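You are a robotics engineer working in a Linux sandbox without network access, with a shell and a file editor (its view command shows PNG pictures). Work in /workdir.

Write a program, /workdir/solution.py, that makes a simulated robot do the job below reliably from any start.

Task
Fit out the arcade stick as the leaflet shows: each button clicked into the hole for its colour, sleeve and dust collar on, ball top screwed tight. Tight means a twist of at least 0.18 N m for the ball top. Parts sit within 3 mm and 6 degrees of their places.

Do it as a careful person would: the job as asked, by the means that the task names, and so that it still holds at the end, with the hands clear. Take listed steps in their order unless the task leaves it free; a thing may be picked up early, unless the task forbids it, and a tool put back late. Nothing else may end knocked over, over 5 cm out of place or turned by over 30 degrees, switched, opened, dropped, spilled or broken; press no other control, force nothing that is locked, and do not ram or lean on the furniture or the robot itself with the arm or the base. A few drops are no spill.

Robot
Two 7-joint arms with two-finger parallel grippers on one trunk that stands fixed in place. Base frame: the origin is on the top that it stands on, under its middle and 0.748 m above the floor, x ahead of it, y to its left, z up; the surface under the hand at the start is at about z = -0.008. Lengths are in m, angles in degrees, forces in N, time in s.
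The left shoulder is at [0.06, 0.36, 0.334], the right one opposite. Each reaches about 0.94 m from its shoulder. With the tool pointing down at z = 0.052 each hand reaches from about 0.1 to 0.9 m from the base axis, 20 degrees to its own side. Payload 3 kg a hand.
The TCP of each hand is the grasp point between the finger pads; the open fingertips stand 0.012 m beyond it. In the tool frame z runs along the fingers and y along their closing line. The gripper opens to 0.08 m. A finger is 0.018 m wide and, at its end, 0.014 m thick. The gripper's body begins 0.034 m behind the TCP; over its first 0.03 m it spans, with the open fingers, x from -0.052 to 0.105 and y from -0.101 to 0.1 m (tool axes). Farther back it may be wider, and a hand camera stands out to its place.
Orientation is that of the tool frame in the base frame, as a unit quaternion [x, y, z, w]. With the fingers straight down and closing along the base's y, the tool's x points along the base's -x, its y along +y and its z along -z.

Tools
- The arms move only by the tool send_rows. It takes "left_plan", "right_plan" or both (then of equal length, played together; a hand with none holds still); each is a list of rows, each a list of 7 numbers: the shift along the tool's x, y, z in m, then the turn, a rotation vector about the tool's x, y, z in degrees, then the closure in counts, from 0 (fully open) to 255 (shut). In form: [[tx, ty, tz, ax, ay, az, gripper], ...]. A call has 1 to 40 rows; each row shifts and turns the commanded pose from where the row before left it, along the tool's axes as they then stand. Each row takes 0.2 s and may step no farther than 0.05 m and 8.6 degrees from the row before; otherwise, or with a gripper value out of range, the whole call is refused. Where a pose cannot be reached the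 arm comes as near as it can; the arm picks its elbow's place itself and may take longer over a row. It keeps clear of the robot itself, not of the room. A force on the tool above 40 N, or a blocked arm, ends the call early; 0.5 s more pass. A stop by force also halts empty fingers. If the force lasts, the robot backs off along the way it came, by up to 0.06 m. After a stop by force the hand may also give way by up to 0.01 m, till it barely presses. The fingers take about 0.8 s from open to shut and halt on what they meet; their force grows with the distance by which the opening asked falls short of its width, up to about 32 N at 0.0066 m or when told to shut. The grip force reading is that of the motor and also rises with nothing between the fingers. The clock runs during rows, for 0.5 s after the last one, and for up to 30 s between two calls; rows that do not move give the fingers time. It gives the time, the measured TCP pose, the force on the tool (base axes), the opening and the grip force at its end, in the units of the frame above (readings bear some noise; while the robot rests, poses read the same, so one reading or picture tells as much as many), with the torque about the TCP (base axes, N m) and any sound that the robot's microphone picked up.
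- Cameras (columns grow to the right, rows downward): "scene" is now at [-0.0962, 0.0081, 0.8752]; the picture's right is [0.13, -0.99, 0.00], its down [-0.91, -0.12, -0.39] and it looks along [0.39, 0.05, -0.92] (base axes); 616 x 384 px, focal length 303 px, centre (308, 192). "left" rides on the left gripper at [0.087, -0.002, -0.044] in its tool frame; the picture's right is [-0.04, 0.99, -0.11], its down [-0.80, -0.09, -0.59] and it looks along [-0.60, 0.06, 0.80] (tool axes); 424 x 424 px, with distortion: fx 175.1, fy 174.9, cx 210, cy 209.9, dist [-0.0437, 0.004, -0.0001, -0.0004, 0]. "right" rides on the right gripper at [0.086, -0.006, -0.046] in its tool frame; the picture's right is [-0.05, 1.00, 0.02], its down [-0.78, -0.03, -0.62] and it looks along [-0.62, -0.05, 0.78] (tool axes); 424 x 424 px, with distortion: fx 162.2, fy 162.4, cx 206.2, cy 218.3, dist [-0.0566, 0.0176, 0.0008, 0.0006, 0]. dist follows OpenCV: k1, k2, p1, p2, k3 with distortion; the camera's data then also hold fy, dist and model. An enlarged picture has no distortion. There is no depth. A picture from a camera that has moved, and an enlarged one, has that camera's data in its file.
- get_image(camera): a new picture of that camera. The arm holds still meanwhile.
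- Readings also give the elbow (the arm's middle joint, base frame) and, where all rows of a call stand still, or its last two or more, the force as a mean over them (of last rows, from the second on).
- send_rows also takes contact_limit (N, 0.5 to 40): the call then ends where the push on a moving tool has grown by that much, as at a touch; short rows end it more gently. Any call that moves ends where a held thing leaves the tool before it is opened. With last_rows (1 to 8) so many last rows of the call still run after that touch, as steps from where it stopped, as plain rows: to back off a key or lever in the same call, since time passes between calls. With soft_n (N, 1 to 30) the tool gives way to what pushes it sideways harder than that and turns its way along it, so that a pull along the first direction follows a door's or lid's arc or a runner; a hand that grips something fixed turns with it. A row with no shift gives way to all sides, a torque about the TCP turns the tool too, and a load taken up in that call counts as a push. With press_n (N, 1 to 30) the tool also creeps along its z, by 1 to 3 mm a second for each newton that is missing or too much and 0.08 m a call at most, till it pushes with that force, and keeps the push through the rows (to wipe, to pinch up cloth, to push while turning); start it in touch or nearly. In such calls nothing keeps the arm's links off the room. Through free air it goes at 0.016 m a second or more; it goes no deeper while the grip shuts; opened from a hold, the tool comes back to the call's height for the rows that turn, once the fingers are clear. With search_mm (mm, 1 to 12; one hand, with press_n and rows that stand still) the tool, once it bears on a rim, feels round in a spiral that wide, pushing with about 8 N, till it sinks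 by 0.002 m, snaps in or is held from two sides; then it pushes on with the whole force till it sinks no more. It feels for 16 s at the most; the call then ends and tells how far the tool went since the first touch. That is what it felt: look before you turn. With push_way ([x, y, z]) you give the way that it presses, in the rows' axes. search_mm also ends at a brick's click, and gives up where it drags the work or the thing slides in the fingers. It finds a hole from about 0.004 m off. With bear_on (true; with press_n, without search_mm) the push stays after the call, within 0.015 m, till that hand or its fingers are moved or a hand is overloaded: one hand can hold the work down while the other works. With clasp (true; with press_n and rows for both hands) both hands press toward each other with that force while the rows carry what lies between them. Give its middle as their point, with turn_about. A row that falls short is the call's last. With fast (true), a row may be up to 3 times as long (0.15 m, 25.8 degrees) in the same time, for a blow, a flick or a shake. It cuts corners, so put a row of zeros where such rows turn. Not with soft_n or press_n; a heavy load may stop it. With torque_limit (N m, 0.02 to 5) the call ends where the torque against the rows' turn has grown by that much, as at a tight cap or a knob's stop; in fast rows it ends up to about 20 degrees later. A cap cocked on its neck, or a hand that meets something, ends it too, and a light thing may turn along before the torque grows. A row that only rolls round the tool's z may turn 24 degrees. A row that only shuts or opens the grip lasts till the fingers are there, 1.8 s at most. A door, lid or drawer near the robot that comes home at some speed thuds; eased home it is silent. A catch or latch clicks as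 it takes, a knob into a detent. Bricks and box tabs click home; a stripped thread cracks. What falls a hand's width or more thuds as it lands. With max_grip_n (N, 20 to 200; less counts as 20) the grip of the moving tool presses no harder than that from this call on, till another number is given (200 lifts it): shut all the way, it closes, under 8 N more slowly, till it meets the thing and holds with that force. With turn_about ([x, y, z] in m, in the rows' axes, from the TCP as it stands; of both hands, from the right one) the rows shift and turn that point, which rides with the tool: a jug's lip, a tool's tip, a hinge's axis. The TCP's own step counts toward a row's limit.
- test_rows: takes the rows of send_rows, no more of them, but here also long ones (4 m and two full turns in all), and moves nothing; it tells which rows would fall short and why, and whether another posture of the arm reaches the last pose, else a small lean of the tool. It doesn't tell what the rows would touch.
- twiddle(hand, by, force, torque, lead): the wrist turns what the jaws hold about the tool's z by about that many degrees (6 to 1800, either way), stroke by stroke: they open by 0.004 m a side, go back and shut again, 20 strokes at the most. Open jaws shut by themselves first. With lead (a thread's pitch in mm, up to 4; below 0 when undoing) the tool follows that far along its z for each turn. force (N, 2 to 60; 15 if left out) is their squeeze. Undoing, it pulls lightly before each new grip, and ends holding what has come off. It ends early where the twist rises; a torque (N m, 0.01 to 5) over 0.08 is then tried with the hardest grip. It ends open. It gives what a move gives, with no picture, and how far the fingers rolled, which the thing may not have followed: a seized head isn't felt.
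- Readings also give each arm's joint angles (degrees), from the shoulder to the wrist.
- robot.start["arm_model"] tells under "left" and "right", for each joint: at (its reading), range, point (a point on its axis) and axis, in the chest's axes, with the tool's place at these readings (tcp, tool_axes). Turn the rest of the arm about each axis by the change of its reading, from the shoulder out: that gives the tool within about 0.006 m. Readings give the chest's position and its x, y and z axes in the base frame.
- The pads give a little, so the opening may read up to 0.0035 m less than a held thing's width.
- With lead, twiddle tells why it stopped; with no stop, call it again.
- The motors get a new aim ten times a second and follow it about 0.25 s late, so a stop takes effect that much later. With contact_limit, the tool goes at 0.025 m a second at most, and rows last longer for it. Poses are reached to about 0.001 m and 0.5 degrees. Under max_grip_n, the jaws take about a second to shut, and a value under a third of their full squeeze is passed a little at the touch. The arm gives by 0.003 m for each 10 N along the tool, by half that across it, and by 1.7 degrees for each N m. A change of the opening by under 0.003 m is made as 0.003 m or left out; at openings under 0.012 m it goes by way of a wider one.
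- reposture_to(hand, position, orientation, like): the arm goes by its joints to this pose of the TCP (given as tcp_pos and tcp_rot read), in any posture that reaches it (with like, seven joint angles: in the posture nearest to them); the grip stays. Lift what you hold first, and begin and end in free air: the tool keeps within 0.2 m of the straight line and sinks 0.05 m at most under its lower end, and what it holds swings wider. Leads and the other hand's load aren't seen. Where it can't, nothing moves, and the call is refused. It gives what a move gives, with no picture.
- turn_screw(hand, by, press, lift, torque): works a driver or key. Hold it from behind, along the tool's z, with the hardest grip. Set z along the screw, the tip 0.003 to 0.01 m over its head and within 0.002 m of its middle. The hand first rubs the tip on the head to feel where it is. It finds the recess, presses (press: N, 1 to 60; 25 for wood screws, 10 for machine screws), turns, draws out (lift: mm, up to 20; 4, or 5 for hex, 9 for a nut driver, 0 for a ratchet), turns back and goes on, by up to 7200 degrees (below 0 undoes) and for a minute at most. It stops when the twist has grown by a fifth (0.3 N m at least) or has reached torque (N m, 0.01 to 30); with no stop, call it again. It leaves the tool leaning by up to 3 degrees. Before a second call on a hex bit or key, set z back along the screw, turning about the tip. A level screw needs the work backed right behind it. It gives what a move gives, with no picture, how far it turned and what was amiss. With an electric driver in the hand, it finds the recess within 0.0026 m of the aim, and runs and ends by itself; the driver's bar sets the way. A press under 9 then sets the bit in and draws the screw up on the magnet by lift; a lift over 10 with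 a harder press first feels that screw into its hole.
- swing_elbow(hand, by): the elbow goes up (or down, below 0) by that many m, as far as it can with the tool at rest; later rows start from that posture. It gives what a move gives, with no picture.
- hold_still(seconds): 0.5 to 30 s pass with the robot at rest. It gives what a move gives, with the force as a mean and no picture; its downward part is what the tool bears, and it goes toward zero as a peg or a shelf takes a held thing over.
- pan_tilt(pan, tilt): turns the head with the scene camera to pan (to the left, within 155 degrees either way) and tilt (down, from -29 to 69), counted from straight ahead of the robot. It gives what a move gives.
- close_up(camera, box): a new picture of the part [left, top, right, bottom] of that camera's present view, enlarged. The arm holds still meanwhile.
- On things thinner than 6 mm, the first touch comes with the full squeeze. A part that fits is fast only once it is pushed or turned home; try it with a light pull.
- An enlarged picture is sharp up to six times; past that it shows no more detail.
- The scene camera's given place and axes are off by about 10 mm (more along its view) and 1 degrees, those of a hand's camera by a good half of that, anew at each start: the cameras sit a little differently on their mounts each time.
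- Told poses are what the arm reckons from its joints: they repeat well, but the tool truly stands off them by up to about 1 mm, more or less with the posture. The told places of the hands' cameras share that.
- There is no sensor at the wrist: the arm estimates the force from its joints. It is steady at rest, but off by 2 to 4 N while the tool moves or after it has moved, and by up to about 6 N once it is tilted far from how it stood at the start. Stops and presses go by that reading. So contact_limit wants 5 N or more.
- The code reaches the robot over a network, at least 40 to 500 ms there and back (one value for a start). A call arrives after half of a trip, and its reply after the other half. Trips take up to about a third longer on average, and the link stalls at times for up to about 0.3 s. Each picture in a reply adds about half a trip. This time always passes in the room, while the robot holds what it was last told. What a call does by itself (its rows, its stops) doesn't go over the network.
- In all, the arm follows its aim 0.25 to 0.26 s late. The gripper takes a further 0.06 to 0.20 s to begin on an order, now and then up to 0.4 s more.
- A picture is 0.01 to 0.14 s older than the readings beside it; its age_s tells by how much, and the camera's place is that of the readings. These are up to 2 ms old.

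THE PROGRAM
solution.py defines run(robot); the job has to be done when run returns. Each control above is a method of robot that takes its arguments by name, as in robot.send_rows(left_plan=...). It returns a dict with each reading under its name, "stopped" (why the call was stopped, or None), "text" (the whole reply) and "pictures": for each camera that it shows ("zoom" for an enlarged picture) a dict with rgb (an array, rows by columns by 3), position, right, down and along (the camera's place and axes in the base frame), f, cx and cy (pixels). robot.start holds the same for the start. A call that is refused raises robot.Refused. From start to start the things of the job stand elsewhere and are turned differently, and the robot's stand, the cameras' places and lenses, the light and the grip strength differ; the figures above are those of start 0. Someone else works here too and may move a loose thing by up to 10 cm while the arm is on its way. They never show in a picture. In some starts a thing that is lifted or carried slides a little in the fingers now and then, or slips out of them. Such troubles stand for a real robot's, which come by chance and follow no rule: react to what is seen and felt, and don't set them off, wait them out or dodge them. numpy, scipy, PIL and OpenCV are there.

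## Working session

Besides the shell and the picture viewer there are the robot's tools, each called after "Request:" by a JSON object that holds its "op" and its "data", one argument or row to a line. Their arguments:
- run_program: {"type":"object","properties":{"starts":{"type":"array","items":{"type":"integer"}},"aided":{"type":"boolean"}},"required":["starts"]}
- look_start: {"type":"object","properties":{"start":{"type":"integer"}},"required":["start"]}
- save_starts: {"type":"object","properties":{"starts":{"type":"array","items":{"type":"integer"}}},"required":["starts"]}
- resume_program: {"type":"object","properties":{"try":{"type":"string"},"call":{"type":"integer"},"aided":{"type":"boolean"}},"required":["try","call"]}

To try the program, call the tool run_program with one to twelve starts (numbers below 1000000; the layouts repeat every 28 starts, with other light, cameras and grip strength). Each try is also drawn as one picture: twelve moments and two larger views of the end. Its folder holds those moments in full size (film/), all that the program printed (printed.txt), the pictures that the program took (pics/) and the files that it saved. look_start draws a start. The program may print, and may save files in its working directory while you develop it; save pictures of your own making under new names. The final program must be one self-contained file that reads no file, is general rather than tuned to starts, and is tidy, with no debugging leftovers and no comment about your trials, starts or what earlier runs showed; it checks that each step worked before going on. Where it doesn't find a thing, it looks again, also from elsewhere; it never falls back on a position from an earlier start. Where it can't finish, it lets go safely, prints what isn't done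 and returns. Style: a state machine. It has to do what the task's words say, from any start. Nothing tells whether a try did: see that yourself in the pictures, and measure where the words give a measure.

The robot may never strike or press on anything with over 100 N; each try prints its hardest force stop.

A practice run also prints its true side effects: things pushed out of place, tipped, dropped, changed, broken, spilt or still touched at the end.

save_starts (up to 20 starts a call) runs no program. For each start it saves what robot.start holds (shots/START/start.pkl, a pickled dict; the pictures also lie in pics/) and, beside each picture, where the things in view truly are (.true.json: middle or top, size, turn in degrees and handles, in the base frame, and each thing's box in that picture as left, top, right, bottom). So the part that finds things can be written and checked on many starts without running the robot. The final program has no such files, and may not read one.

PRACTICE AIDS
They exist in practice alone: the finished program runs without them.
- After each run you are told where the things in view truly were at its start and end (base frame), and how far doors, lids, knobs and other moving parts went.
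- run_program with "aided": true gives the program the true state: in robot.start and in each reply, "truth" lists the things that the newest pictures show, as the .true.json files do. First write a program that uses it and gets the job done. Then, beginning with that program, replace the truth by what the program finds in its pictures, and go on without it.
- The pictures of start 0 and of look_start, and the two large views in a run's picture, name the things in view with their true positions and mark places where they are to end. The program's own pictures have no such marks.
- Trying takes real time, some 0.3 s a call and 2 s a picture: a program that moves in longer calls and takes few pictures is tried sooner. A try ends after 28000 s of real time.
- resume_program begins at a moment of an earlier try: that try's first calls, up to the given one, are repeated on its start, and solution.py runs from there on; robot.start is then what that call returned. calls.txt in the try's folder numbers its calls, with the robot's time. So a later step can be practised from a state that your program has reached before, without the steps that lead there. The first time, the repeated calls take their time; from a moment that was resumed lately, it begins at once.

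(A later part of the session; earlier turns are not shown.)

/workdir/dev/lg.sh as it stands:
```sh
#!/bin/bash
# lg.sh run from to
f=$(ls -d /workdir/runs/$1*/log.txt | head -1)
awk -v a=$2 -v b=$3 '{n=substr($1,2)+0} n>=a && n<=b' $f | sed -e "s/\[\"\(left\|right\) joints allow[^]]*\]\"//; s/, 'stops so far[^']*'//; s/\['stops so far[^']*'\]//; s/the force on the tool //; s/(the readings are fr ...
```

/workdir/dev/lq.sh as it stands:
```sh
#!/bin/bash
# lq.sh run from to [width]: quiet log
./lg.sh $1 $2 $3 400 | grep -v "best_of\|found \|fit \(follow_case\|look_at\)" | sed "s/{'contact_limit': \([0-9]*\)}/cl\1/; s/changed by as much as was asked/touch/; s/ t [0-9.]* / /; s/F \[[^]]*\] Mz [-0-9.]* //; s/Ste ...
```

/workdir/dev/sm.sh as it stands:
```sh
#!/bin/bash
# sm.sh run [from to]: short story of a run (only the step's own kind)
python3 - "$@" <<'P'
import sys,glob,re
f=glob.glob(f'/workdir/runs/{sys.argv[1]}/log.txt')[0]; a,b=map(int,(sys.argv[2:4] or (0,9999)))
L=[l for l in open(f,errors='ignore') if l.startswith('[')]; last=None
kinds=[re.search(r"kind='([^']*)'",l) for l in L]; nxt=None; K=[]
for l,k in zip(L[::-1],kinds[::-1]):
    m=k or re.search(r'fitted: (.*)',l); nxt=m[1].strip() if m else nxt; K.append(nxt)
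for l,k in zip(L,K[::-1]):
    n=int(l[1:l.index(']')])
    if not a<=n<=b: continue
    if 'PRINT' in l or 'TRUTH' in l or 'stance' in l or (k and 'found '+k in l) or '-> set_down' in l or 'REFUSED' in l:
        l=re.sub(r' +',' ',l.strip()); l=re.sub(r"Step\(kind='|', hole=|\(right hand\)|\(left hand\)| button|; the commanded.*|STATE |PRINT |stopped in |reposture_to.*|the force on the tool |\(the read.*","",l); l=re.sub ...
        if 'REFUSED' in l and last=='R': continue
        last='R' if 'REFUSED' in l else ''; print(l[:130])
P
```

```bash
cd /workdir/dev && cat src/80_job.py | head -520
```

```text
# ---------------------------------------------------------------- the job

Step = namedtuple("Step", "kind hole")

# pan, tilt
HEAD_POSES = [(0, 66), (14, 60), (-8, 69), (24, 55)]
# yaw, pitch, distance, slant
CALIBRATION_VIEWS = [(0, 0, 0.24, 25), (-60, 25, 0.17, 40), (-130, 0, 0.17, 35), (-40, -20, 0.25, 15),
                     (40, 0, 0.16, 35), (90, 28, 0.24, 15), (150, 0, 0.17, 35)]
HOLE_ORDER = (3, 2, 1, 0, 7, 6, 5, 4)
PRESS_FORCE = 32
TIGHTENING_TORQUE = 0.3
LAST_TWIST = 6
MOST_TRIES = 20


class Job:
    """The state machine: each state does one thing, checks it, and returns the next state."""

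    def __init__(self, robot):
        self.rig = Rig(robot)
        self.arms = self.rig.arms
        self.room = Room([arm.chain.shoulder for arm in self.arms])
        self.steps = None
        self.arm = self.part = self.stance = self.overview = None
        self.last_seen = self.fasten = self.first_stroke = None
        self.avoided = []
        self.tries = self.carries = self.turned = 0
        self.ball_upright = True

    def run(self):
        state = self.make_way
        while state:
            try:
                state = state()
            except (Setback, ValueError) as setback:
                print(f"{state.__name__}: {setback}")
                self.tries += 1
                state = self.recover if self.tries <= MOST_TRIES else self.finish

    @property
    def seat(self):
        return self.room.seat(*self.steps[0])

    def seat_of(self, part):
        return self.room.seat(*next(step for step in self.steps if step.kind == part.kind))

    # ------------------------------------------------------------ getting to know the place

    def make_way(self):
        """Raises both arms out of the scene camera's view."""
        for arm in self.arms:
            arm.move(np.array([*arm.position[:2], max(arm.position[2], 0.42)]), step=0.04)
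        for arm in sorted(self.arms, key=lambda arm: arm.position[1] * arm.chain.side):
            arm.reposture(arm.parking())
        pan, tilt = HEAD_POSES[self.tries % len(HEAD_POSES)]
        self.rig.act("pan_tilt", pan=pan, tilt=tilt)
        return self.survey

    def survey(self):
        """Finds the case and reads the leaflet, with the hand cameras if the scene camera can't."""
        room = self.room
        self.overview = self.rig.overview("scene", np.zeros(6))
        room.case = find_case(Map(self.overview, CASE_HEIGHT), {})
        if not room.case:
            raise Setback("the case isn't in sight")
        views = itertools.chain([self.overview], (self.rig.overview(arm.name, arm.fix) for arm in self.arms))
        leaflet = next(filter(None, (find_leaflet(Map(view, room.table)) for view in views)), None)
        if not leaflet:
            raise Setback("the leaflet can't be read")
        colours, room.card = leaflet
        self.steps = [Step(f"{colours[hole]} button", hole) for hole in HOLE_ORDER]
        self.steps += [Step(kind, None) for kind in ("sleeve", "collar", "ball top")]
        room.wanted = Counter(step.kind for step in self.steps)
        self.read_room()
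        return self.calibrate

    def calibrate(self):
        """Looks at the case from several sides to learn its size and how the cameras really sit."""
        room, sightings = self.room, [("scene", self.overview, self.room.case)]
        for arm in self.arms:
            middle = room.case.place(HOLES.mean(0))
            for wish in CALIBRATION_VIEWS:
                view = self.view_from(arm, middle, 0.1, wish[0] - 45 * arm.chain.side, *wish[1:])
                seen = view and find_case(Map(view, middle[2], around(middle, 0.2)), {}, arm.fingers())
                if seen:
                    sightings.append((arm.name, view, seen))
                    middle[:2] = seen.place(HOLES.mean(0))[:2]
        fixes, case, error = adjust(sightings, room.case)
        if len(sightings) < 5 or error > 0.001:
            raise Setback("the views of the case don't agree")
        for arm in self.arms:
            arm.fix = fixes.get(arm.name, arm.fix)
        self.rig.scene_fix, room.case, room.doubt = fixes["scene"], case, 0.0
        self.overview = View(self.overview.picture, self.rig.scene_fix)
        self.read_room()
        self.tries = 0
        return self.choose

    def read_room(self):
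        """Enters what the overview shows into the room."""
        room = self.room
        top = Map(self.overview, room.table)
        _, room.card = find_leaflet(top) or (None, room.card)
        room.corner, room.other_mat = find_corner(top, room.card), find_other_mat(top)
        room.parts = find_parts(self.overview, room)

    # ------------------------------------------------------------ fetching a part

    def choose(self):
        """Picks the part, the arm and the grip for the next step, or a part that has to go out of the way first."""
        self.tries += 1
        if not self.steps or self.tries > MOST_TRIES:
            return self.finish
        parts = [part for part in self.room.parts if part.kind == self.steps[0].kind and (part.score >= SURE or self.tries > 1)]
        options = self.ways_to_take(parts) or self.ways_to_take(
            [other for part in parts for other in parts_in_the_way(self.arms, self.room, part, self.seat)])
        options = options or [(take.cost + self.dislike(take), take, part)
                              for part in parts for take in freeing_stances(self.arms, self.room, part)]
        for _, stance, part in sorted(options, key=lambda option: option[0])[:12]:
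            self.use(stance.arm)
            if stance.arm.can_reach(stance.low, stance.rotation):
                self.stance, self.part = stance, part
                return self.approach
        if options:
            return self.choose
        for part in parts:
            part.score = min(part.score, SURE - 0.1)
        return self.recover

    def ways_to_take(self, parts):
        options = []
        for part in parts:
            takes, direct = plan_fetch(self.arms, self.room, part, self.seat_of(part))
            extra = 10 * (not direct) + 30 * (part.score < SURE)
            options += [(take.cost + extra + (take.arm is not self.arm) + self.dislike(take), take, part) for take in takes]
        return options

    def approach(self):
        """Goes over the part and sees where it is now."""
        arm, stance, room, expected = self.stance.arm, self.stance, self.room, self.part
        self.last_seen = expected.position
        self.use(arm)
        self.avoided.append(stance)
        try:
            self.travel(stance.joints)
        except Refusal:
            return self.choose
        arm.set_opening(stance.opening)
        view = arm.look(expected.position, 0.06)
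        blind = room.hidden_share(view.origin, expected) > 0.5
        fresh = [expected] if blind else self.note_parts(view, expected.position, 0.07, expected)
        near = [part for part in fresh if part.kind == expected.kind and norm(part.position - expected.position) < 0.015]
        if not near:
            self.note_parts(arm.look(expected.position, 0.14), expected.position, 0.16)
            return self.choose
        self.part = near[0]
        low = stance.low + grip_point(self.part, stance.rotation, room) - grip_point(expected, stance.rotation, room)
        planner = Planner(arm, room, arm.asked_opening, without=self.part)
        if self.part.axis @ expected.axis < 0.98 or planner.hand_gaps(planner.hand, low, stance.rotation).min() < 0.0005:
            return self.choose
        if not arm.can_slide(low, stance.rotation):
            return self.choose
        self.stance = stance._replace(low=low, high=stance.high + (low - stance.low) * (1, 1, 0))
        return self.grasp

    def grasp(self):
        """Lowers the fingers round the part, shuts them and lifts."""
        arm, stance, part = self.arm, self.stance, self.part
        over = self.room.support(part.position) + part.scale * BALL.height + 0.005 - lowest_tip(stance.rotation)[2]
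        way = stance.high - stance.low
        arm.move(stance.low + way * min(1.0, (over - stance.low[2]) / way[2]), stance.rotation, 0.005, contact_limit=10)
        if not self.lower(stance.low, 0.003):
            raise Setback(f"the hand met something on its way down to the {part.kind}")
        arm.set_opening(0)
        if not 0.6 * part.shape.width < arm.opening < stance.opening - 0.004:
            raise Setback(f"the fingers didn't get the {part.kind}")
        arm.hold(part)
        self.avoided.pop()
        self.room.parts.remove(part)
        self.carries = 0
        arm.move(stance.high, stance.rotation, step=0.012)
        return self.carry

    def search(self):
        """Looks for a missing part with the hand cameras, first where the scene camera can't see."""
        room, kind = self.room, self.steps[0].kind
        x, y = np.meshgrid(np.arange(BEHIND, 0.8, 0.025), np.arange(-0.4, 0.8, 0.025))
        cells = np.stack([x.ravel(), y.ravel(), np.full(x.size, room.table + 0.008)], 1)
        cells = cells[distances(cells, room.furniture() + [room.case_solid()]).min(1) > 0.005]
        middle = room.case.position if self.last_seen is None else self.last_seen
        chance = np.where(self.is_overseen(cells), 0.03, 1.0)
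        chance *= np.exp(-(norm(cells - middle) / 0.3) ** 2)
        chance += sum(norm(cells - part.position) < 0.03 for part in room.parts if part.kind == kind)
        for _ in range(16):
            if any(part.kind == kind and part.score >= SURE for part in room.parts):
                break
            cell = cells[np.argmax(np.exp(-(norm(cells[:, None] - cells) / 0.08) ** 2) @ chance * chance ** 0.3)]
            chance[norm(cells - cell) < 0.03] *= 0.1
            towards_case = np.degrees(np.arctan2(*(room.case.position - cell)[1::-1]))
            for arm in self.nearest_arms(cell):
                view = self.view_from(arm, cell, 0.13, towards_case, 0, 0.22, 20)
                if view:
                    self.note_parts(view, cell, 0.17)
                    seen = view.holds(view.project(cells), 25) & room.in_sight(view.origin, cells, [room.case_solid()])
                    chance[seen & (norm(cells - cell) < 0.13)] *= 0.01
                    break
        self.ball_upright &= self.seat.shape is not BALL
        return self.choose

    def inspect_ball(self):
        """Looks at the loose ball top from all round; it stands upright if there is no clear sign of its bore."""
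        for ball in [part for part in self.room.parts if part.shape is BALL]:
            signs = [(1, -UP)]
            for arm, yaw in itertools.product(self.nearest_arms(ball.position), range(-150, 180, 60)):
                view = self.view_from(arm, ball.position, 0.035, yaw - 15 * arm.chain.side, 0, 0.16, 62)
                signs += signs_of_bore(view, ball, arm.fingers()) if view else []
                clearness, bore = max(signs, key=lambda sign: sign[0])
                if clearness > 2.5:
                    break
            ball.axes = self.room.ball_axes = axes_along(-bore)
            self.ball_upright = ball.tilt < UPRIGHT
        return self.choose

    # ------------------------------------------------------------ fitting a part

    def carry(self):
        """Brings the part over its seat, if this grip can seat it."""
        arm = self.arm
        self.carries += 1
        if not self.check_grip() or abs(arm.held.axis[1]) > 0.06 or abs(upright_pitch(arm.held)) > 42:
            return self.set_down
        if arm.held.kind != self.seat.kind or self.carries > 3 or arm.held.shape is BALL and not self.ball_upright:
            return self.set_down
        places = seating_stances(arm, self.room, arm.held, self.seat)
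        return self.insert if self.bring(places) else self.set_down

    def insert(self):
        """Lines the part up with its seat by sight and lowers it by touch."""
        arm, room, rotation = self.arm, self.room, self.stance.rotation
        planned = self.seat.position
        self.look_at_case(self.seat.position)
        if norm(self.seat.position - planned) > 0.006:
            return self.carry
        seat, entry = self.seat, entry_height(self.seat, room)
        for gap in (0.005, 0.002):
            if not self.check_grip() or arm.carried().tilt > 2.5:
                raise Setback(f"the {seat.kind} has slid in the fingers")
            aim = np.array([*seat.position[:2], entry + gap]) - rotation @ arm.held.foot
            arm.move(aim, rotation, step=0.005, contact_limit=10)
        low = release_point(arm.held, seat, rotation, room)
        low[:2] = aim[:2]
        if seat.shape is BALL:
            arm.feel(low - 0.003 * UP)
            return self.catch_thread
        self.rig.heard_snap = False
        ease = self.ease_in if seat.shape is BUTTON else self.ease_on
        if not self.lower(low, 0.0012) and not ease(low[2]):
            self.avoided.append(self.stance)
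            raise Setback(f"the {seat.kind} didn't find its seat")
        self.let_go()
        return self.check_seat

    def check_seat(self):
        """Sees whether the part has come to rest in its seat."""
        if not self.is_seated(self.arm.look(self.seat.position, 0.035)):
            raise Setback(f"the {self.seat.kind} isn't seen in its seat")
        return self.press if self.seat.shape is BUTTON else self.tick_off

    def press(self):
        """Pushes the button home, little by little, till it clicks.

        The fingers hold its plunger by friction alone, so that they give way when it strikes the plate.
        """
        arm, seat, self.fasten = self.arm, self.seat, self.press
        plunger = seat.foot + UP * (seat.scale * PLUNGER_MIDDLE + UNCLICKED)
        arm.set_opening(seat.scale * PLUNGER_WIDTH + 0.008)
        self.go_over(lambda rotation: plunger - lowest_tip(rotation))
        arm.move(self.stance.low + 0.007 * UP, self.stance.rotation, step=0.005, contact_limit=10)
        if not self.lower(self.stance.low, 0.0015):
            raise Setback("the hand met something on its way down to the button")
        unloaded, push = arm.reading("contact_force")[2], 0
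        arm.set_opening(0)
        while not self.rig.heard_snap and push < PRESS_FORCE and arm.aim[0][2] > self.stance.low[2] - 0.016:
            stopped = arm.play(arm.line(arm.aim[0] - 0.0015 * UP, None, 0.0006))
            push = PRESS_FORCE if stopped else arm.reading("contact_force")[2] - unloaded
        arm.ease_off()
        home = self.rig.heard_snap or arm.tug()
        arm.set_opening(self.stance.opening)
        arm.rise(self.stance.high[2])
        if not home:
            self.fasten = None
            raise Setback("the button didn't click")
        return self.tick_off

    def catch_thread(self):
        """Turns the ball top, still held, till a light pull shows that it is on the thread."""
        arm, pivot = self.arm, self.seat.position
        planner = Planner(arm, self.room, arm.opening)
        for _ in range(2):
            arm.play(arm.arc(pivot, planner.free_turn(arm.joints, pivot, -30), 8, 0.0005))
            self.turned = planner.free_turn(arm.joints, pivot, 90)
            arm.play(arm.arc(pivot, self.turned, 6, 0.0005), torque_limit=TIGHTENING_TORQUE)
            if arm.tug():
                self.fasten = self.screw
                self.let_go()
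                return self.screw
        print("catch_thread: the thread hasn't caught")
        arm.rise(self.stance.high[2])
        return self.set_down

    def screw(self):
        """Sets the open fingers round the ball top, in a posture that leaves room to turn."""
        thread_left = self.seat.scale * max(0.0, THREAD_LENGTH - THREAD_LEAD * self.turned / 360)
        planned = self.seat.position
        options = [stance for arm in self.arms for stance in turning_stances(arm, self.room, self.seat.moved(UP * thread_left))]
        if not options:
            raise Setback("no hand can get at the ball top")
        stance = min(options, key=lambda stance: stance.cost + 2 * (stance.arm is not self.arm) + self.dislike(stance))
        self.use(stance.arm)
        self.avoided.append(stance)
        self.travel(stance.joints)
        self.arm.set_opening(stance.opening)
        self.look_at_case(planned)
        shift = self.seat.position - planned
        self.stance = stance._replace(low=stance.low + shift, high=stance.high + shift)
        self.arm.move(self.stance.high)
        if not self.lower(self.stance.low, 0.004):
            raise Setback("the hand met something on its way down to the ball top")
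        self.avoided.pop()
        self.first_stroke = None
        return self.stroke

    def stroke(self):
        """Turns the open hand back, grips, and turns the ball top on till the stroke ends or it resists."""
        arm, pivot = self.arm, self.seat.position
        if self.turned > 2 * 360 * THREAD_LENGTH / THREAD_LEAD:
            raise Setback("the ball top doesn't get tight")
        planner = Planner(arm, self.room, self.stance.opening)
        arm.play(arm.arc(pivot, planner.free_turn(arm.joints, pivot, -STROKE / (1 if self.first_stroke else 2)), 8.5))
        arm.set_opening(0)
        if arm.opening < 0.6 * BALL.width:
            self.fasten = None
            raise Setback("the ball top isn't on the shaft")
        stroke, before = max(0, planner.free_turn(arm.joints, pivot, STROKE + LAST_TWIST) - LAST_TWIST), arm.rotation
        resisted = arm.play(arm.arc(pivot, stroke, 8.5, THREAD_LEAD * stroke / 360), torque_limit=TIGHTENING_TORQUE + 0.05)
        self.turned += max(angle_between(before, arm.rotation), 20)
        if resisted:
            return self.tighten
        arm.set_opening(self.stance.opening)
        self.first_stroke = self.first_stroke or (stroke, arm.reading("elbow"))
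        if stroke > max(20, 0.6 * self.first_stroke[0]) and norm(arm.reading("elbow") - self.first_stroke[1]) < 0.06:
            return self.stroke
        if self.first_stroke[0] <= 20:
            self.avoided.append(self.stance)
        arm.rise(self.stance.high[2])
        return self.screw

    def tighten(self):
        """Twists the ball top slowly, and reads that twist from what goes when the fingers open."""
        arm = self.arm
        arm.play(arm.arc(self.seat.position, LAST_TWIST, 1))
        twist = arm.reading("moment")[2]
        arm.set_opening(self.stance.opening)
        if twist - arm.reading("moment")[2] < TIGHTENING_TORQUE:
            return self.stroke
        arm.rise(self.stance.high[2])
        return self.check_seat

    def tick_off(self):
        kind, hole = self.steps.pop(0)
        if hole is None:
            self.room.on_shaft.append(kind)
        else:
            self.room.case.fitted[hole] = KINDS[kind][1]
        self.room.wanted[kind] -= 1
        self.tries, self.avoided, self.last_seen, self.fasten = 0, [], None, None
        print(f"fitted: {kind}")
        return self.choose

    def set_down(self):
        """Stands the part on a free spot, as upright as the hand can, to take it anew.

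        To right an overturned collar the hand has to lie so flat that it lets go a little above the top.
        """
        arm, room, held = self.arm, self.room, self.arm.held
        planner = Planner(arm, room, approach_opening(held))
        wished = upright_pitch(held) if abs(held.axis[1]) < 0.3 else self.stance.pitch
        pitches = sorted({float(np.clip(wished, -limit, limit)) for limit in range(0, 85, 3)}, key=abs)[::-1]
        lift = 0.032 * (held.shape is COLLAR and wished > 90)
        awaited = [part for part in room.parts if part.kind == self.steps[0].kind != held.kind]
        spots = [spot for spot in free_spots(room) if all(norm(spot - part.position) > 0.22 for part in awaited)]
        for pitch, spot in itertools.product(pitches, spots[:30:3] + spots[30::12]):
            def aim(rotation):
                turned = held.moved(0, rotation)
                return spot + UP * (turned.depth() + lift) - turned.position

            places = stances(planner, [pitch], aim, room.case.position[2] + CARRY_HEIGHT, range(0, 360, 30))
            standing = Part(held.kind, held.scale, spot + UP * held.height / 2)
            if places and plan_fetch(self.arms, room, standing, self.seat_of(held))[1] and self.bring(places):
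                break
        else:
            raise Setback(f"there is no place to set the {held.kind} down")
        if not arm.feel(self.stance.low + 0.012 * UP, 0.004):
            arm.feel(self.stance.low - 0.004 * UP * (not lift))
        self.let_go()
        self.note_parts(arm.look(spot, 0.08), spot, 0.09)
        return self.inspect_ball if self.seat.shape is BALL else self.choose

    # ------------------------------------------------------------ trouble and the end

    def recover(self):
        """Gets the hand up and clear, and finds out what has become of the part."""
        arm, room = self.arm, self.room
        if room.doubt:
            self.arm = None
            return self.make_way
        if arm:
            arm.play([arm.aim] * 2)
            if arm.held and arm.opening < 0.6 * arm.held.shape.width:
                self.last_seen, arm.held = arm.position, None
            if not arm.held and arm.opening > arm.asked_opening + 0.003:
                arm.set_opening(arm.opening + 0.008)
            arm.rise(max(room.case.position[2] + CARRY_HEIGHT, self.stance.high[2] if self.stance else 0))
            if arm.held:
                return self.carry
        self.look_over()
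        if arm and self.fasten:
            self.use(arm)
            return self.fasten
        lost_near_seat = self.last_seen is not None and norm((self.last_seen - self.seat.position)[:2]) < 0.12
        return self.review_seat if lost_near_seat else self.search

    def review_seat(self):
        """Looks whether a part that was last known near its seat has come to rest in it."""
        for arm in self.nearest_arms(self.seat.position):
            view = self.view_from(arm, self.seat.position, 0.035, -45 * arm.chain.side, 0, 0.15, 40)
            if view:
                self.look_at_case(self.seat.position)
                if self.is_seated(view):
                    return {BUTTON: self.press, BALL: self.screw}.get(self.seat.shape, self.tick_off)
        return self.search

    def finish(self):
        """Puts down what is held, takes the hands away and tells what isn't done."""
        for act in (self.set_down, self.lay_down, self.withdraw, self.withdraw):
            try:
                if self.arm and (self.arm.held or act == self.withdraw):
                    act()
            except Setback as setback:
                print(f"finish: {setback}")
        if self.steps is None:
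            print("not done: nothing was fitted")
        for kind, hole in self.steps or []:
            print(f"not done: {kind}" + ("" if hole is None else f" in hole {hole + 1}"))

    def lay_down(self):
        """Lowers the held part onto whatever is under it."""
        self.stance = self.stance._replace(high=self.arm.position, rotation=self.arm.rotation)
        for level in np.arange(self.arm.position[2], self.room.table, -0.05):
            if self.arm.feel(np.array([*self.stance.high[:2], level - 0.05]), 0.003):
                break
        self.let_go()

    def withdraw(self):
        self.use(None)

    # ------------------------------------------------------------ moving

    def use(self, arm):
        """Makes an arm the working one, after the other has been parked."""
        if self.arm and self.arm is not arm:
            self.travel(self.arm.parking())
        self.arm = arm

    def nearest_arms(self, point):
        """The arms, first the one that reaches a point with more ease."""
        return sorted(self.arms, key=lambda arm: abs(norm((point - arm.chain.shoulder)[:2]) - 0.55))

    def travel(self, joints):
        """Takes the working arm to a posture by a clear way, and by another if the robot refuses that."""
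        arm = self.arm
        planner = Planner(arm, self.room, arm.opening)
        for _ in range(4):
            for posture in planner.route(arm.joints, joints):
                try:
                    arm.reposture(posture)
                except Refusal:
                    pose = arm.chain.forward(posture)[:2]
                    if planner.slide(arm.joints, [pose]) is None or not arm.can_slide(*pose):
                        arm.refused = np.vstack([arm.refused, posture])
                        break
                    arm.move(*pose)
            else:
                return
            if np.allclose(posture, joints):
                break
        raise Refusal("the robot finds no way there")

    def bring(self, places):
        """Takes the hand over one of the stances, in straight lines if it can; returns whether there was one."""
        arm = self.arm
        if not places:
            return False
        planner = Planner(arm, self.room, arm.opening)
        places = sorted(places, key=lambda place: place.cost + self.dislike(place) + angle_between(place.rotation, arm.rotation) / 90)
        good = [place for place in places if place.cost < places[0].cost + 2]
        for rise, place in itertools.product((0, 0.035, 0.1), good[:6]):
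            level = max(arm.position[2], place.high[2]) + rise
            poses = [(np.array([*arm.position[:2], level]), arm.rotation), (np.array([*place.high[:2], level]), place.rotation),
                     (place.high, place.rotation)]
            run = planner.slide(arm.joints, poses)
            if run is None:
                continue
            down, _ = arm.chain.follow(run[-1:], place.low, place.rotation)
            if planner.strain(down) < planner.strain(place.joints[None]) + 1.5:
                for position, rotation in poses:
                    if norm(position - arm.position) > 0.003 or angle_between(rotation, arm.rotation) > 2:
                        arm.move(position, rotation)
                break
```

```bash
cd /workdir/dev && sed -n 520,700p src/80_job.py; cat src/75_grips.py
```

```text
                break
        else:
            place = places[0]
            self.travel(place.joints)
        self.stance = place
        if not arm.can_slide(place.low, place.rotation):
            self.avoided.append(place)
            arm.out_of_reach.append((place.low, place.rotation))
            raise Setback("the arm can't go down there")
        return True

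    def go_over(self, aim):
        """Takes the empty hand over aim(rotation), as upright as it can be there."""
        planner = Planner(self.arm, self.room, self.arm.opening)
        hover = self.seat.position[2] + self.seat.height / 2 + 0.035
        if not any(self.bring(stances(planner, pitches, aim, hover)) for pitches in PITCH_TIERS):
            raise Setback(f"the hand can't get at the {self.seat.kind}")

    def lower(self, point, step):
        """Lowers the hand by touch, past light brushes; returns whether it got to the point."""
        for _ in range(3):
            level = self.arm.position[2]
            if not self.arm.feel(point, step) or self.arm.position[2] < point[2] + 0.002:
                return True
            if self.arm.position[2] > level - 0.0007:
                break
        return False

    def ease_in(self, level):
        """Lowers a stuck button from where the rim has pushed it, then from round there; returns whether it went in."""
        arm = self.arm
        for start in arm.position + np.vstack([0 * UP, circle(0.001, 6)]):
            arm.play(arm.line(start + 0.001 * UP, None, 0.001))
            if self.lower(np.array([*start[:2], level]), 0.0012):
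                return True
        return False

    def ease_on(self, level):
        """Has the hand feel a stuck sleeve or collar onto the shaft and pushes it down; returns whether it is on."""
        arm, shoulder = self.arm, self.room.case.place(SHAFT + SHAFT_SHOULDER * UP)
        for _ in range(3):
            arm.play([arm.aim] * 3, press_n=6, search_mm=3, push_way=(-UP @ arm.rotation).tolist())
            if arm.carried().foot[2] < shoulder[2] - 0.003:
                arm.play(arm.line(np.array([*arm.position[:2], level]), None, 0.0012), contact_limit=20)
                return True
        return False

    def dislike(self, stance):
        """Extra cost for stances like those that have failed in this step."""
        return 4 * sum(other.arm is stance.arm and norm(other.low - stance.low) < 0.02
                       and angle_between(other.rotation, stance.rotation) < 25 for other in self.avoided) ** 2

    def let_go(self):
        arm = self.arm
        self.last_seen = arm.position
        arm.set_opening(arm.opening + 0.008)
        arm.held = None
        arm.move(self.stance.high, self.stance.rotation, step=0.01)

    # ------------------------------------------------------------ looking

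    def look_over(self):
        """Parks the arms and finds the case and the loose parts anew from above."""
        room = self.room
        self.use(None)
        self.overview = self.rig.overview("scene", self.rig.scene_fix)
        self.follow_case(find_case(Map(self.overview, room.case.position[2]), room.case.fitted), self.overview)
        hidden = [part for part in room.parts if not self.is_overseen(part.position + circle(part.radius + 0.01, 8)).all()]
        loose = [part for part in find_parts(self.overview, room) if norm(part.position - self.seat.position) > 0.004]
        room.parts = surest(loose + hidden, room.wanted)

    def is_overseen(self, points):
        """Whether the scene camera sees points past the case and the parked arms."""
        screens = [self.room.case_solid()] + [solid for arm in self.arms for solid in arm.solids(arm.parking())]
        return self.room.in_sight(self.overview.origin, points, screens)

    def view_from(self, arm, point, radius, *wish):
        """A close-up of a point from about the wished side, or None if the arm can't see it."""
        joints = Planner(arm, self.room, FULL_OPENING).viewpoint(point + UP * (0.005 + self.room.doubt), *wish)
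        if joints is None:
            return None
        self.use(arm)
        try:
            self.travel(joints)
        except Refusal:
            return None
        if arm.asked_opening < FULL_OPENING:
            arm.set_opening(FULL_OPENING)
        return arm.look(point, radius)

    def note_parts(self, view, middle, radius, expected=None):
        """Brings the room's parts up to date with a hand camera's view; returns those that it shows."""
        room = self.room
        fresh = find_parts(view, room, around(middle, radius), self.arm.fingers(), expected)

        def trust(part):
            if part in fresh:
                return part.score + (part.score >= SURE)
            return part.score - 0.3 * (norm(part.position - middle) < 0.7 * radius)

        old = [part for part in room.parts if part is not expected and trust(part) > SURE - 0.3]
        room.parts = surest(fresh + old, room.wanted, trust)
        return [part for part in room.parts if part in fresh]

    def look_at_case(self, point):
        """Measures the case anew near a point, and looks farther if it has been moved."""
        arm, case = self.arm, self.room.case
        point = np.array([*point[:2], case.position[2]])
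        hiders = arm.fingers() + [points for points, _ in (arm.carried().pieces() if arm.held else [])]
        seen = fit(arm.look(point, 0.085), case, CASE_SLACK, (0.005, 0.002, 0.001), hiders)
        if seen.score > 0.55:
            self.room.case = seen
            return
        view = arm.look(point, 0.25)
        if not self.follow_case(find_case(Map(view, point[2], around(point, 0.3)), case.fitted, hiders), view):
            raise Setback("the case isn't where it was")

    def follow_case(self, seen, view):
        """Takes over the place of the case as it was seen; returns whether it was seen."""
        case = self.room.case
        if seen and norm(seen.rim() - case.rim())[:2].max() > 0.004:
            moved = copy.copy(case)
            moved.position = view.on_level(view.project(seen.position), case.position[2])
            moved.axes = spin(UP, np.arctan2(seen.axes[1, 0], seen.axes[0, 0]))
            self.room.case = fit(view, moved, CASE_SLACK, (0.005, 0.002, 0.001))
        return seen is not None

    def check_grip(self):
        """Sees how the part sits in the fingers now; returns whether that could be made out."""
        arm = self.arm
        if arm.opening < 0.6 * arm.held.shape.width:
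            raise Setback(f"the {arm.held.kind} has left the fingers")
        part, hiders = arm.carried(), arm.fingers()
        view = arm.look(part.position, 0.032)
        best = fit(view, part, (0.0003, 0.0005, 0.0005, 0.2, 0.2, 0), (0.0015, 0.001), hiders, arm.rotation)
        slid = fit(view, part, (0.003, 0.0007, 0.004, 1, 6, 1), (0.01, 0.004, 0.002, 0.001, 0.001), hiders, arm.rotation)
        if slid.score > best.score + 0.1:
            best = slid
        if best.score > 0.55:
            arm.hold(best)
        return best.score > 0.55

    def is_seated(self, view):
        """Whether the working hand's view shows the step's part in its seat; a dark one has to stand out from the plate."""
        part = self.seat.moved(UP * UNCLICKED / 2 * (self.seat.shape is BUTTON))
        seen = fit(view, part, (0.0005, 0.0005, 0.002, 0.5, 0.5, 0), (0.004, 0.002, 0.001), self.arm.fingers())
        own, plate = (colour_at(view, ring).max() for ring in (part.position + circle(0.8 * part.radius), part.foot + circle(0.03)))
        return seen.score > 0.55 and norm(seen.position - part.position) < 0.0025 and (part.look != "dark" or own < plate / 2)


def run(robot):
    Job(robot).run()
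# ---------------------------------------------------------------- ways to take and to place

CARRY_HEIGHT = 0.055
STROKE = 160
UPRIGHT = 3
PITCH_TIERS = [(0,), (-10, 10), (-20, 20), (-15, 15, -25, 30), (40, -30)]
CRAMPED_TIERS = np.array_split(sorted(range(-39, 64, 3), key=abs), 4)
DRAW_BACKS = (0, 0.06, 0.12)
RIGHTING_PITCHES = (62, 58, 54, 50, 45, 35, 20, 0, -15, -25, -30, -35)


def lowest_tip(rotation):
    """The lowest edge of the fingertips, from the TCP."""
    lean = rotation[2, 0]
    return rotation @ (-np.sign(lean) * FINGER_HALF_WIDTH * (abs(lean) > 0.05), 0, FINGERTIP)


def upright_pitch(held):
    """The pitch of the hand at which a held part stands upright."""
    return np.degrees(np.arctan2(held.axis[0], -held.axis[2]))


def grip_point(part, rotation, room, grip=0):
    """Where the TCP goes to take a part; one that is to be turned over is taken with the very tips."""
    rise, back = part.scale * part.shape.grips[grip] - part.height / 2, 0.003 * grip * np.array([1, 1, 0])
    if part.shape is BALL and part.tilt > UPRIGHT:
        rise, back = -0.001, 0.004 + 0.002 * grip
    elif part.tilt > 30:
        rise, back = min(rise, 0.0065) if part.tilt < 135 else 0.003 - part.height / 2, 0.004 + 0.002 * grip
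    point = part.position + part.axis * rise - back * rotation[:, 2]
    floor = room.support(part.position) + (0.0045 if part.shape is COLLAR else 0.0025)
    return np.array([*point[:2], max(point[2], floor - lowest_tip(rotation)[2])])


def release_point(held, seat, rotation, room):
    """Where the TCP is when a held part is as far into its seat as the fingers can take it."""
    point = seat.position - rotation @ held.position
    if held.shape is BALL:
        return point + UP * held.scale * THREAD_LENGTH
    floor = room.case.position[2] + (0.0058 if held.shape is BUTTON else 0.003)
    return np.array([*point[:2], max(point[2] + 0.001, floor - lowest_tip(rotation)[2])])


def entry_height(seat, room):
    """The height at which a part's foot first meets its seat."""
    return room.case.position[2] + (0 if seat.shape is BUTTON else seat.scale * SHAFT_HEIGHT)


def approach_opening(part):
    width = part.scale * part.shape.width if part.tilt < 135 else 2 * part.radius
    return width + 0.014


def release_opening(part):
    return part.scale * part.shape.width + 0.007


def stances(planner, pitches, aim, hover, yaws=range(0, 360, 15), watched=None):
    """Stances at aim(rotation), the best first; from a watched part, a leaning hand may draw back as it rises."""
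    found = []
    for pitch, yaw in itertools.product(pitches, yaws):
        rotation = tool_down(yaw, pitch)
        low = aim(rotation)
        highs = [np.array([*(low - back * rotation[:, 2])[:2], max(hover, low[2] + 0.025)])
                 for back in (DRAW_BACKS if watched and pitch else [0])]
        found.append(planner.stance(pitch, rotation, low, highs, watched))
    return sorted(filter(None, found), key=stance_cost)


def taking_stances(arm, room, part, pitch, cramped):
    """Stances at a loose part; in a cramped place the jaws open less and may take it higher up."""
    planner = Planner(arm, room, approach_opening(part) - 0.007 * cramped, without=part)
    heading = np.degrees(np.arctan2(part.axis[1], part.axis[0]))
    yaws = (heading, heading + 180) if UPRIGHT < part.tilt < 170 else range(0, 360, 5 if cramped else 15)
    return [stance._replace(cost=stance.cost + grip ** 2)
            for grip in range(len(part.shape.grips) if cramped else 1)
            for stance in stances(planner, [pitch], lambda rotation: grip_point(part, rotation, room, grip),
                                  room.case.position[2] + CARRY_HEIGHT, yaws, part)]


def freeing_stances(arms, room, part):
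    """Stances to draw a fallen part away from what it lies against, however it comes to sit in the jaws."""
    support, found = room.support(part.position), []
    points = np.concatenate([points for points, _ in part.pieces()])
    for share, pitches in itertools.product((0, 0.7, 1.3), CRAMPED_TIERS):
        for arm, side in itertools.product(arms, {share, -share}):
            def aim(rotation):
                way = unit(rotation[:, 0] * (1, 1, 0))
                point = part.position + side * way * np.ptp(points @ way) / 2
                return np.array([*point[:2], max(point[2] + 0.006, support + 0.0025 - lowest_tip(rotation)[2])])

            planner = Planner(arm, room, np.hypot(2 * part.radius, part.height) + 0.006, without=part)
            found += stances(planner, pitches, aim, room.case.position[2] + CARRY_HEIGHT, range(0, 360, 10), part)
        if found:
            break
    return found


def seating_stances(arm, room, held, seat):
    planner = Planner(arm, room, release_opening(held))
    pitch = upright_pitch(held)
    hover = entry_height(seat, room) + 0.028 - (tool_down(0, pitch) @ held.foot)[2]
    return stances(planner, [pitch], lambda rotation: release_point(held, seat, rotation, room), hover, range(0, 360, 10))


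def turning_stances(arm, room, ball):
    """Stances round the ball top on its thread; those cost more that allow only short strokes."""
    planner, found = Planner(arm, room, release_opening(ball) + 0.002), []
    for pitches in PITCH_TIERS:
        for stance in stances(planner, pitches, lambda _: ball.position + 0.001 * UP, ball.position[2] + 0.05, range(0, 360, 30))[:8]:
            joints, _ = arm.chain.follow(stance.joints, stance.low, stance.rotation)
            stroke = sum(abs(planner.free_turn(joints, ball.position, way * STROKE / 2)) for way in (-1, 1))
            found.append(stance._replace(cost=stance.cost + 2 * STROKE / (stroke + 1)))
        if any(stance.cost < 8 for stance in found):
            break
    return found


def as_held(part, stance):
    return part.moved(-stance.low @ stance.rotation, stance.rotation.T)


def plan_fetch(arms, room, part, seat, cramped=False):
    """Stances to take a part from, the best first, and whether it can go from them straight to its seat."""
    direct, indirect = [], []
    for pitches in CRAMPED_TIERS if cramped else PITCH_TIERS if part.tilt < 30 else [RIGHTING_PITCHES]:
        for arm, pitch in itertools.product(arms, pitches):
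            takes = taking_stances(arm, room, part, pitch, cramped)
            if part.tilt > UPRIGHT:
                indirect += [take._replace(cost=0.1 * take.cost + righting_left(as_held(part, take))) for take in takes]
            elif takes:
                seats = seating_stances(arm, room, as_held(part, takes[0]), seat)
                direct += [take._replace(cost=take.cost + seats[0].cost) for take in takes if seats]
                indirect += takes
        if any(stance.cost < 8 for stance in direct) or cramped and indirect:
            break
    if not indirect and not cramped:
        return plan_fetch(arms, room, part, seat, True)
    return sorted(direct or indirect, key=stance_cost), bool(direct)


def parts_in_the_way(arms, room, part, seat):
    """The loose parts that keep the hand from a part."""
    bare = copy.copy(room)
    bare.parts = [part]
    for take in plan_fetch(arms, bare, part, seat)[0][:1]:
        spheres = hand_spheres(take.opening)
        centres = take.low + spheres[:, :3] @ take.rotation.T
        return [other for other in room.parts
                if other is not part and np.min(distances(centres, [bulk(other)]) - spheres[:, 3:]) < 0.006]
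    return []


def righting_left(held):
    """By how many degrees the hand's easy pitches fall short of standing a held part up."""
    return max(0.0, abs(wrap(upright_pitch(held) - 12)) - 25)


def free_spots(room):
    """Places on the top with room all round them; first the roomy ones that both arms reach well."""
    x, y = np.meshgrid(np.arange(0.14, 0.6, 0.04), np.arange(-0.3, 0.6, 0.04))
    spots = np.stack([x.ravel(), y.ravel(), np.full(x.size, room.table)], 1)
    to_furniture = distances(spots, room.furniture(guarded=True)).min(1)
    gaps = np.minimum(distances(spots, room.work()[1:]).min(1), to_furniture)
    order = np.argsort(norm(spots - (0.38, 0.04, 0)) - 5 * np.minimum(gaps, 0.1) - 2 * np.minimum(to_furniture, 0.15))
    return spots[order][gaps[order] > 0.04]
```

```bash
cd /workdir/dev && ./sm.sh 046_start250022 200 430; ./lq.sh 046_start250022 236 290 170
```

```text
[206] stance yellow0) right cost 1.8 pitch 0 yaw 90 [280 74 67]
[229] fitted: yellow
[238] stance blue7) right cost 14 pitch -33 yaw 165 [177 307 33]
[243] found blue [175 308 12] tilt 0.0 s 0.95 err [0. 0.1 1.4] truetilt 0
[247] grasp: the fingers didn't get the blue
[262] found blue [163 312 11] tilt 0.0 s 0.89 err [-0.5 1. 0.1] truetilt 0
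[265] stance blue7) right cost 16 pitch -33 yaw -170 [178 308 33]
[271] found blue [164 311 12] tilt 0.0 s 0.97 err [0.3 0.8 1.2] truetilt 0
[274] stance blue7) right cost 20 pitch -39 yaw 150 [167 309 33]
[277] found blue [164 311 12] tilt 0.0 s 0.95 err [0.8 0.5 1.3] truetilt 0
[281] grasp: the fingers didn't get the blue
[297] found blue [146 324 11] tilt 0.0 s 0.90 err [-0.8 0.5 0.1] truetilt 0
[301] stance blue7) right cost 20 pitch -39 yaw 150 [168 309 33]
[304] . REFUSED 
[424] not done: blue in hole 8
[424] not done: yellow in hole 7
[424] not done: red in hole 6
[424] not done: green in hole 5
[424] not done: sleeve
[424] not done: collar
[424] not done: ball top
[236] . test ["right hand would fall short: row 1 (row 1: the arm would meet the robot's body; short by 0.007 m and 2.0 degrees; no clear posture reaches the last pose fr
[237] . test ["right hand would fall short: row 1 (row 1: the arm would meet the robot's body; short by 0.009 m and 3.0 degrees; no clear posture reaches the last pose fr
[237] -> choose cpu 3.0
[238] -> approach cpu 6.1
[238] stance 'blue button', hole=7) right cost 14.9 pitch -33 yaw 165 [177.4 307.2 33.7]
[239] . repo r 0 [262.6 140.3 128.5] op 0.0333 [ 27 24 39 127 -15 39 -36] 
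[240] . repo r 0 [202.6 232.1 108.2] op 0.0333 [ 26 44 50 111 -21 44 -58] 
[241] . repo r 0 [178.2 307. 105.5] op 0.0333 [ 25 65 60 95 -27 49 -81] 
[242] . send r 2 [178. 306.9 105.3] op 0.0422 
[244] -> grasp cpu 1.0
[245] . send r 11 cl10 [178.3 307.1 51.9] op 0.0422 
[246] . send r 6 cl6 [178.7 307.6 34.5] op 0.0422 
[247] . send r 2 [179.7 308.1 37.4] op 0.0 
[247] PRINT grasp: the fingers didn't get the blue button
[248] . send r 2 [179.6 308.1 37.4] op 0.0 
[249] . send r 8 [178.5 307.1 105.4] op 0.0 
[250] . repo r 0 [415.8 145.6 196.5] op 0.0 [ 14 34 44 101 -15 64 -53] 
[251] . repo r 0 [525.9 -83.2 373.1] op 0.0 [ 3 3 29 108 -4 78 -24] 
[252] . repo r 0 [ 449.1 -279.2 549.8] op 0.0 [ -8 -28 14 114 7 94 5] 
[262] -> search cpu 6.3
[262] -> choose cpu 0.0
[263] . test ["right hand would fall short: row 1 (row 1: the arm would meet the robot's body; short by 0.345 m and 69.0 degrees; no clear posture reaches the last pose f
[264] . test ["right hand would fall short: row 1 (row 1: the arm would meet the robot's body; short by 0.359 m and 76.0 degrees; no clear posture reaches the last pose f
[264] -> choose cpu 2.6
[265] . test ["right hand would fall short: row 1 (row 1: the arm would meet the robot's body; short by 0.345 m and 71.0 degrees; another posture of the arm reaches the l
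[265] -> approach cpu 6.6
[265] stance 'blue button', hole=7) right cost 16.2 pitch -33 yaw -170 [178.2 308.7 33.9]
[266] . repo r 0 [525. -83. 374.] op 0.0 [ 5 3 28 107 -4 79 -24] 
[267] . repo r 0 [415.1 145.7 197.1] op 0.0 [ 15 34 44 101 -14 64 -53] 
[268] . repo r 0 [301.7 245.7 152.6] op 0.0 [ 24 50 50 90 -18 67 -79] 
[269] . repo r 0 [178. 308.2 104.6] op 0.0 [ 34 66 56 80 -21 69 -105] 
[270] . send r 2 [177.4 308.1 105.5] op 0.0426 
[271] -> choose cpu 0.9
[272] . test ["right hand would fall short: row 1 (row 1: the arm would meet the robot's body; short by 0.009 m and 4.0 degrees; no clear posture reaches the last pose fr
[273] . test ["right hand would fall short: row 1 (row 1: the arm would meet the robot's body; short by 0.035 m and 12.0 degrees; no clear posture reaches the last pose f
[274] -> approach cpu 3.6
[274] stance 'blue button', hole=7) right cost 20.3 pitch -39 yaw 150 [167.5 309.9 33.7]
[275] . repo r 0 [167.7 309.2 105.3] op 0.0426 [ 23 62 58 104 -18 32 -74] 
[276] . send r 2 [167.3 309.3 105.1] op 0.0426 
[278] -> grasp cpu 0.6
[279] . send r 11 cl10 [168.1 309.4 51.9] op 0.0426 
[280] . send r 6 cl6 [168. 309.5 33.9] op 0.0426 
[281] . send r 2 [168.2 309.5 34. ] op 0.0 
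[281] PRINT grasp: the fingers didn't get the blue button
[282] . send r 2 [168.2 309.5 34. ] op 0.0 
[283] . send r 8 [168.4 309.6 100.1] op 0.0 ['right hand out of reach, approached as far as the arm can: row 8 (row 8: the arm would meet the other arm; short by 0.006 m 
[284] . repo r 0 [290.3 259.8 124.8] op 0.0 [ 63 35 -1 104 58 49 -101] 
[285] . repo r 0 [439.9 133.7 311.6] op 0.0 [ 38 14 6 107 40 63 -65] 
[286] . repo r 0 [500.5 -72.1 452.7] op 0.0 [ 17 -7 8 110 24 79 -30] 
[287] . repo r 0 [ 450.1 -280.4 550.3] op 0.0 [ -8 -28 14 114 6 94 5] 
```

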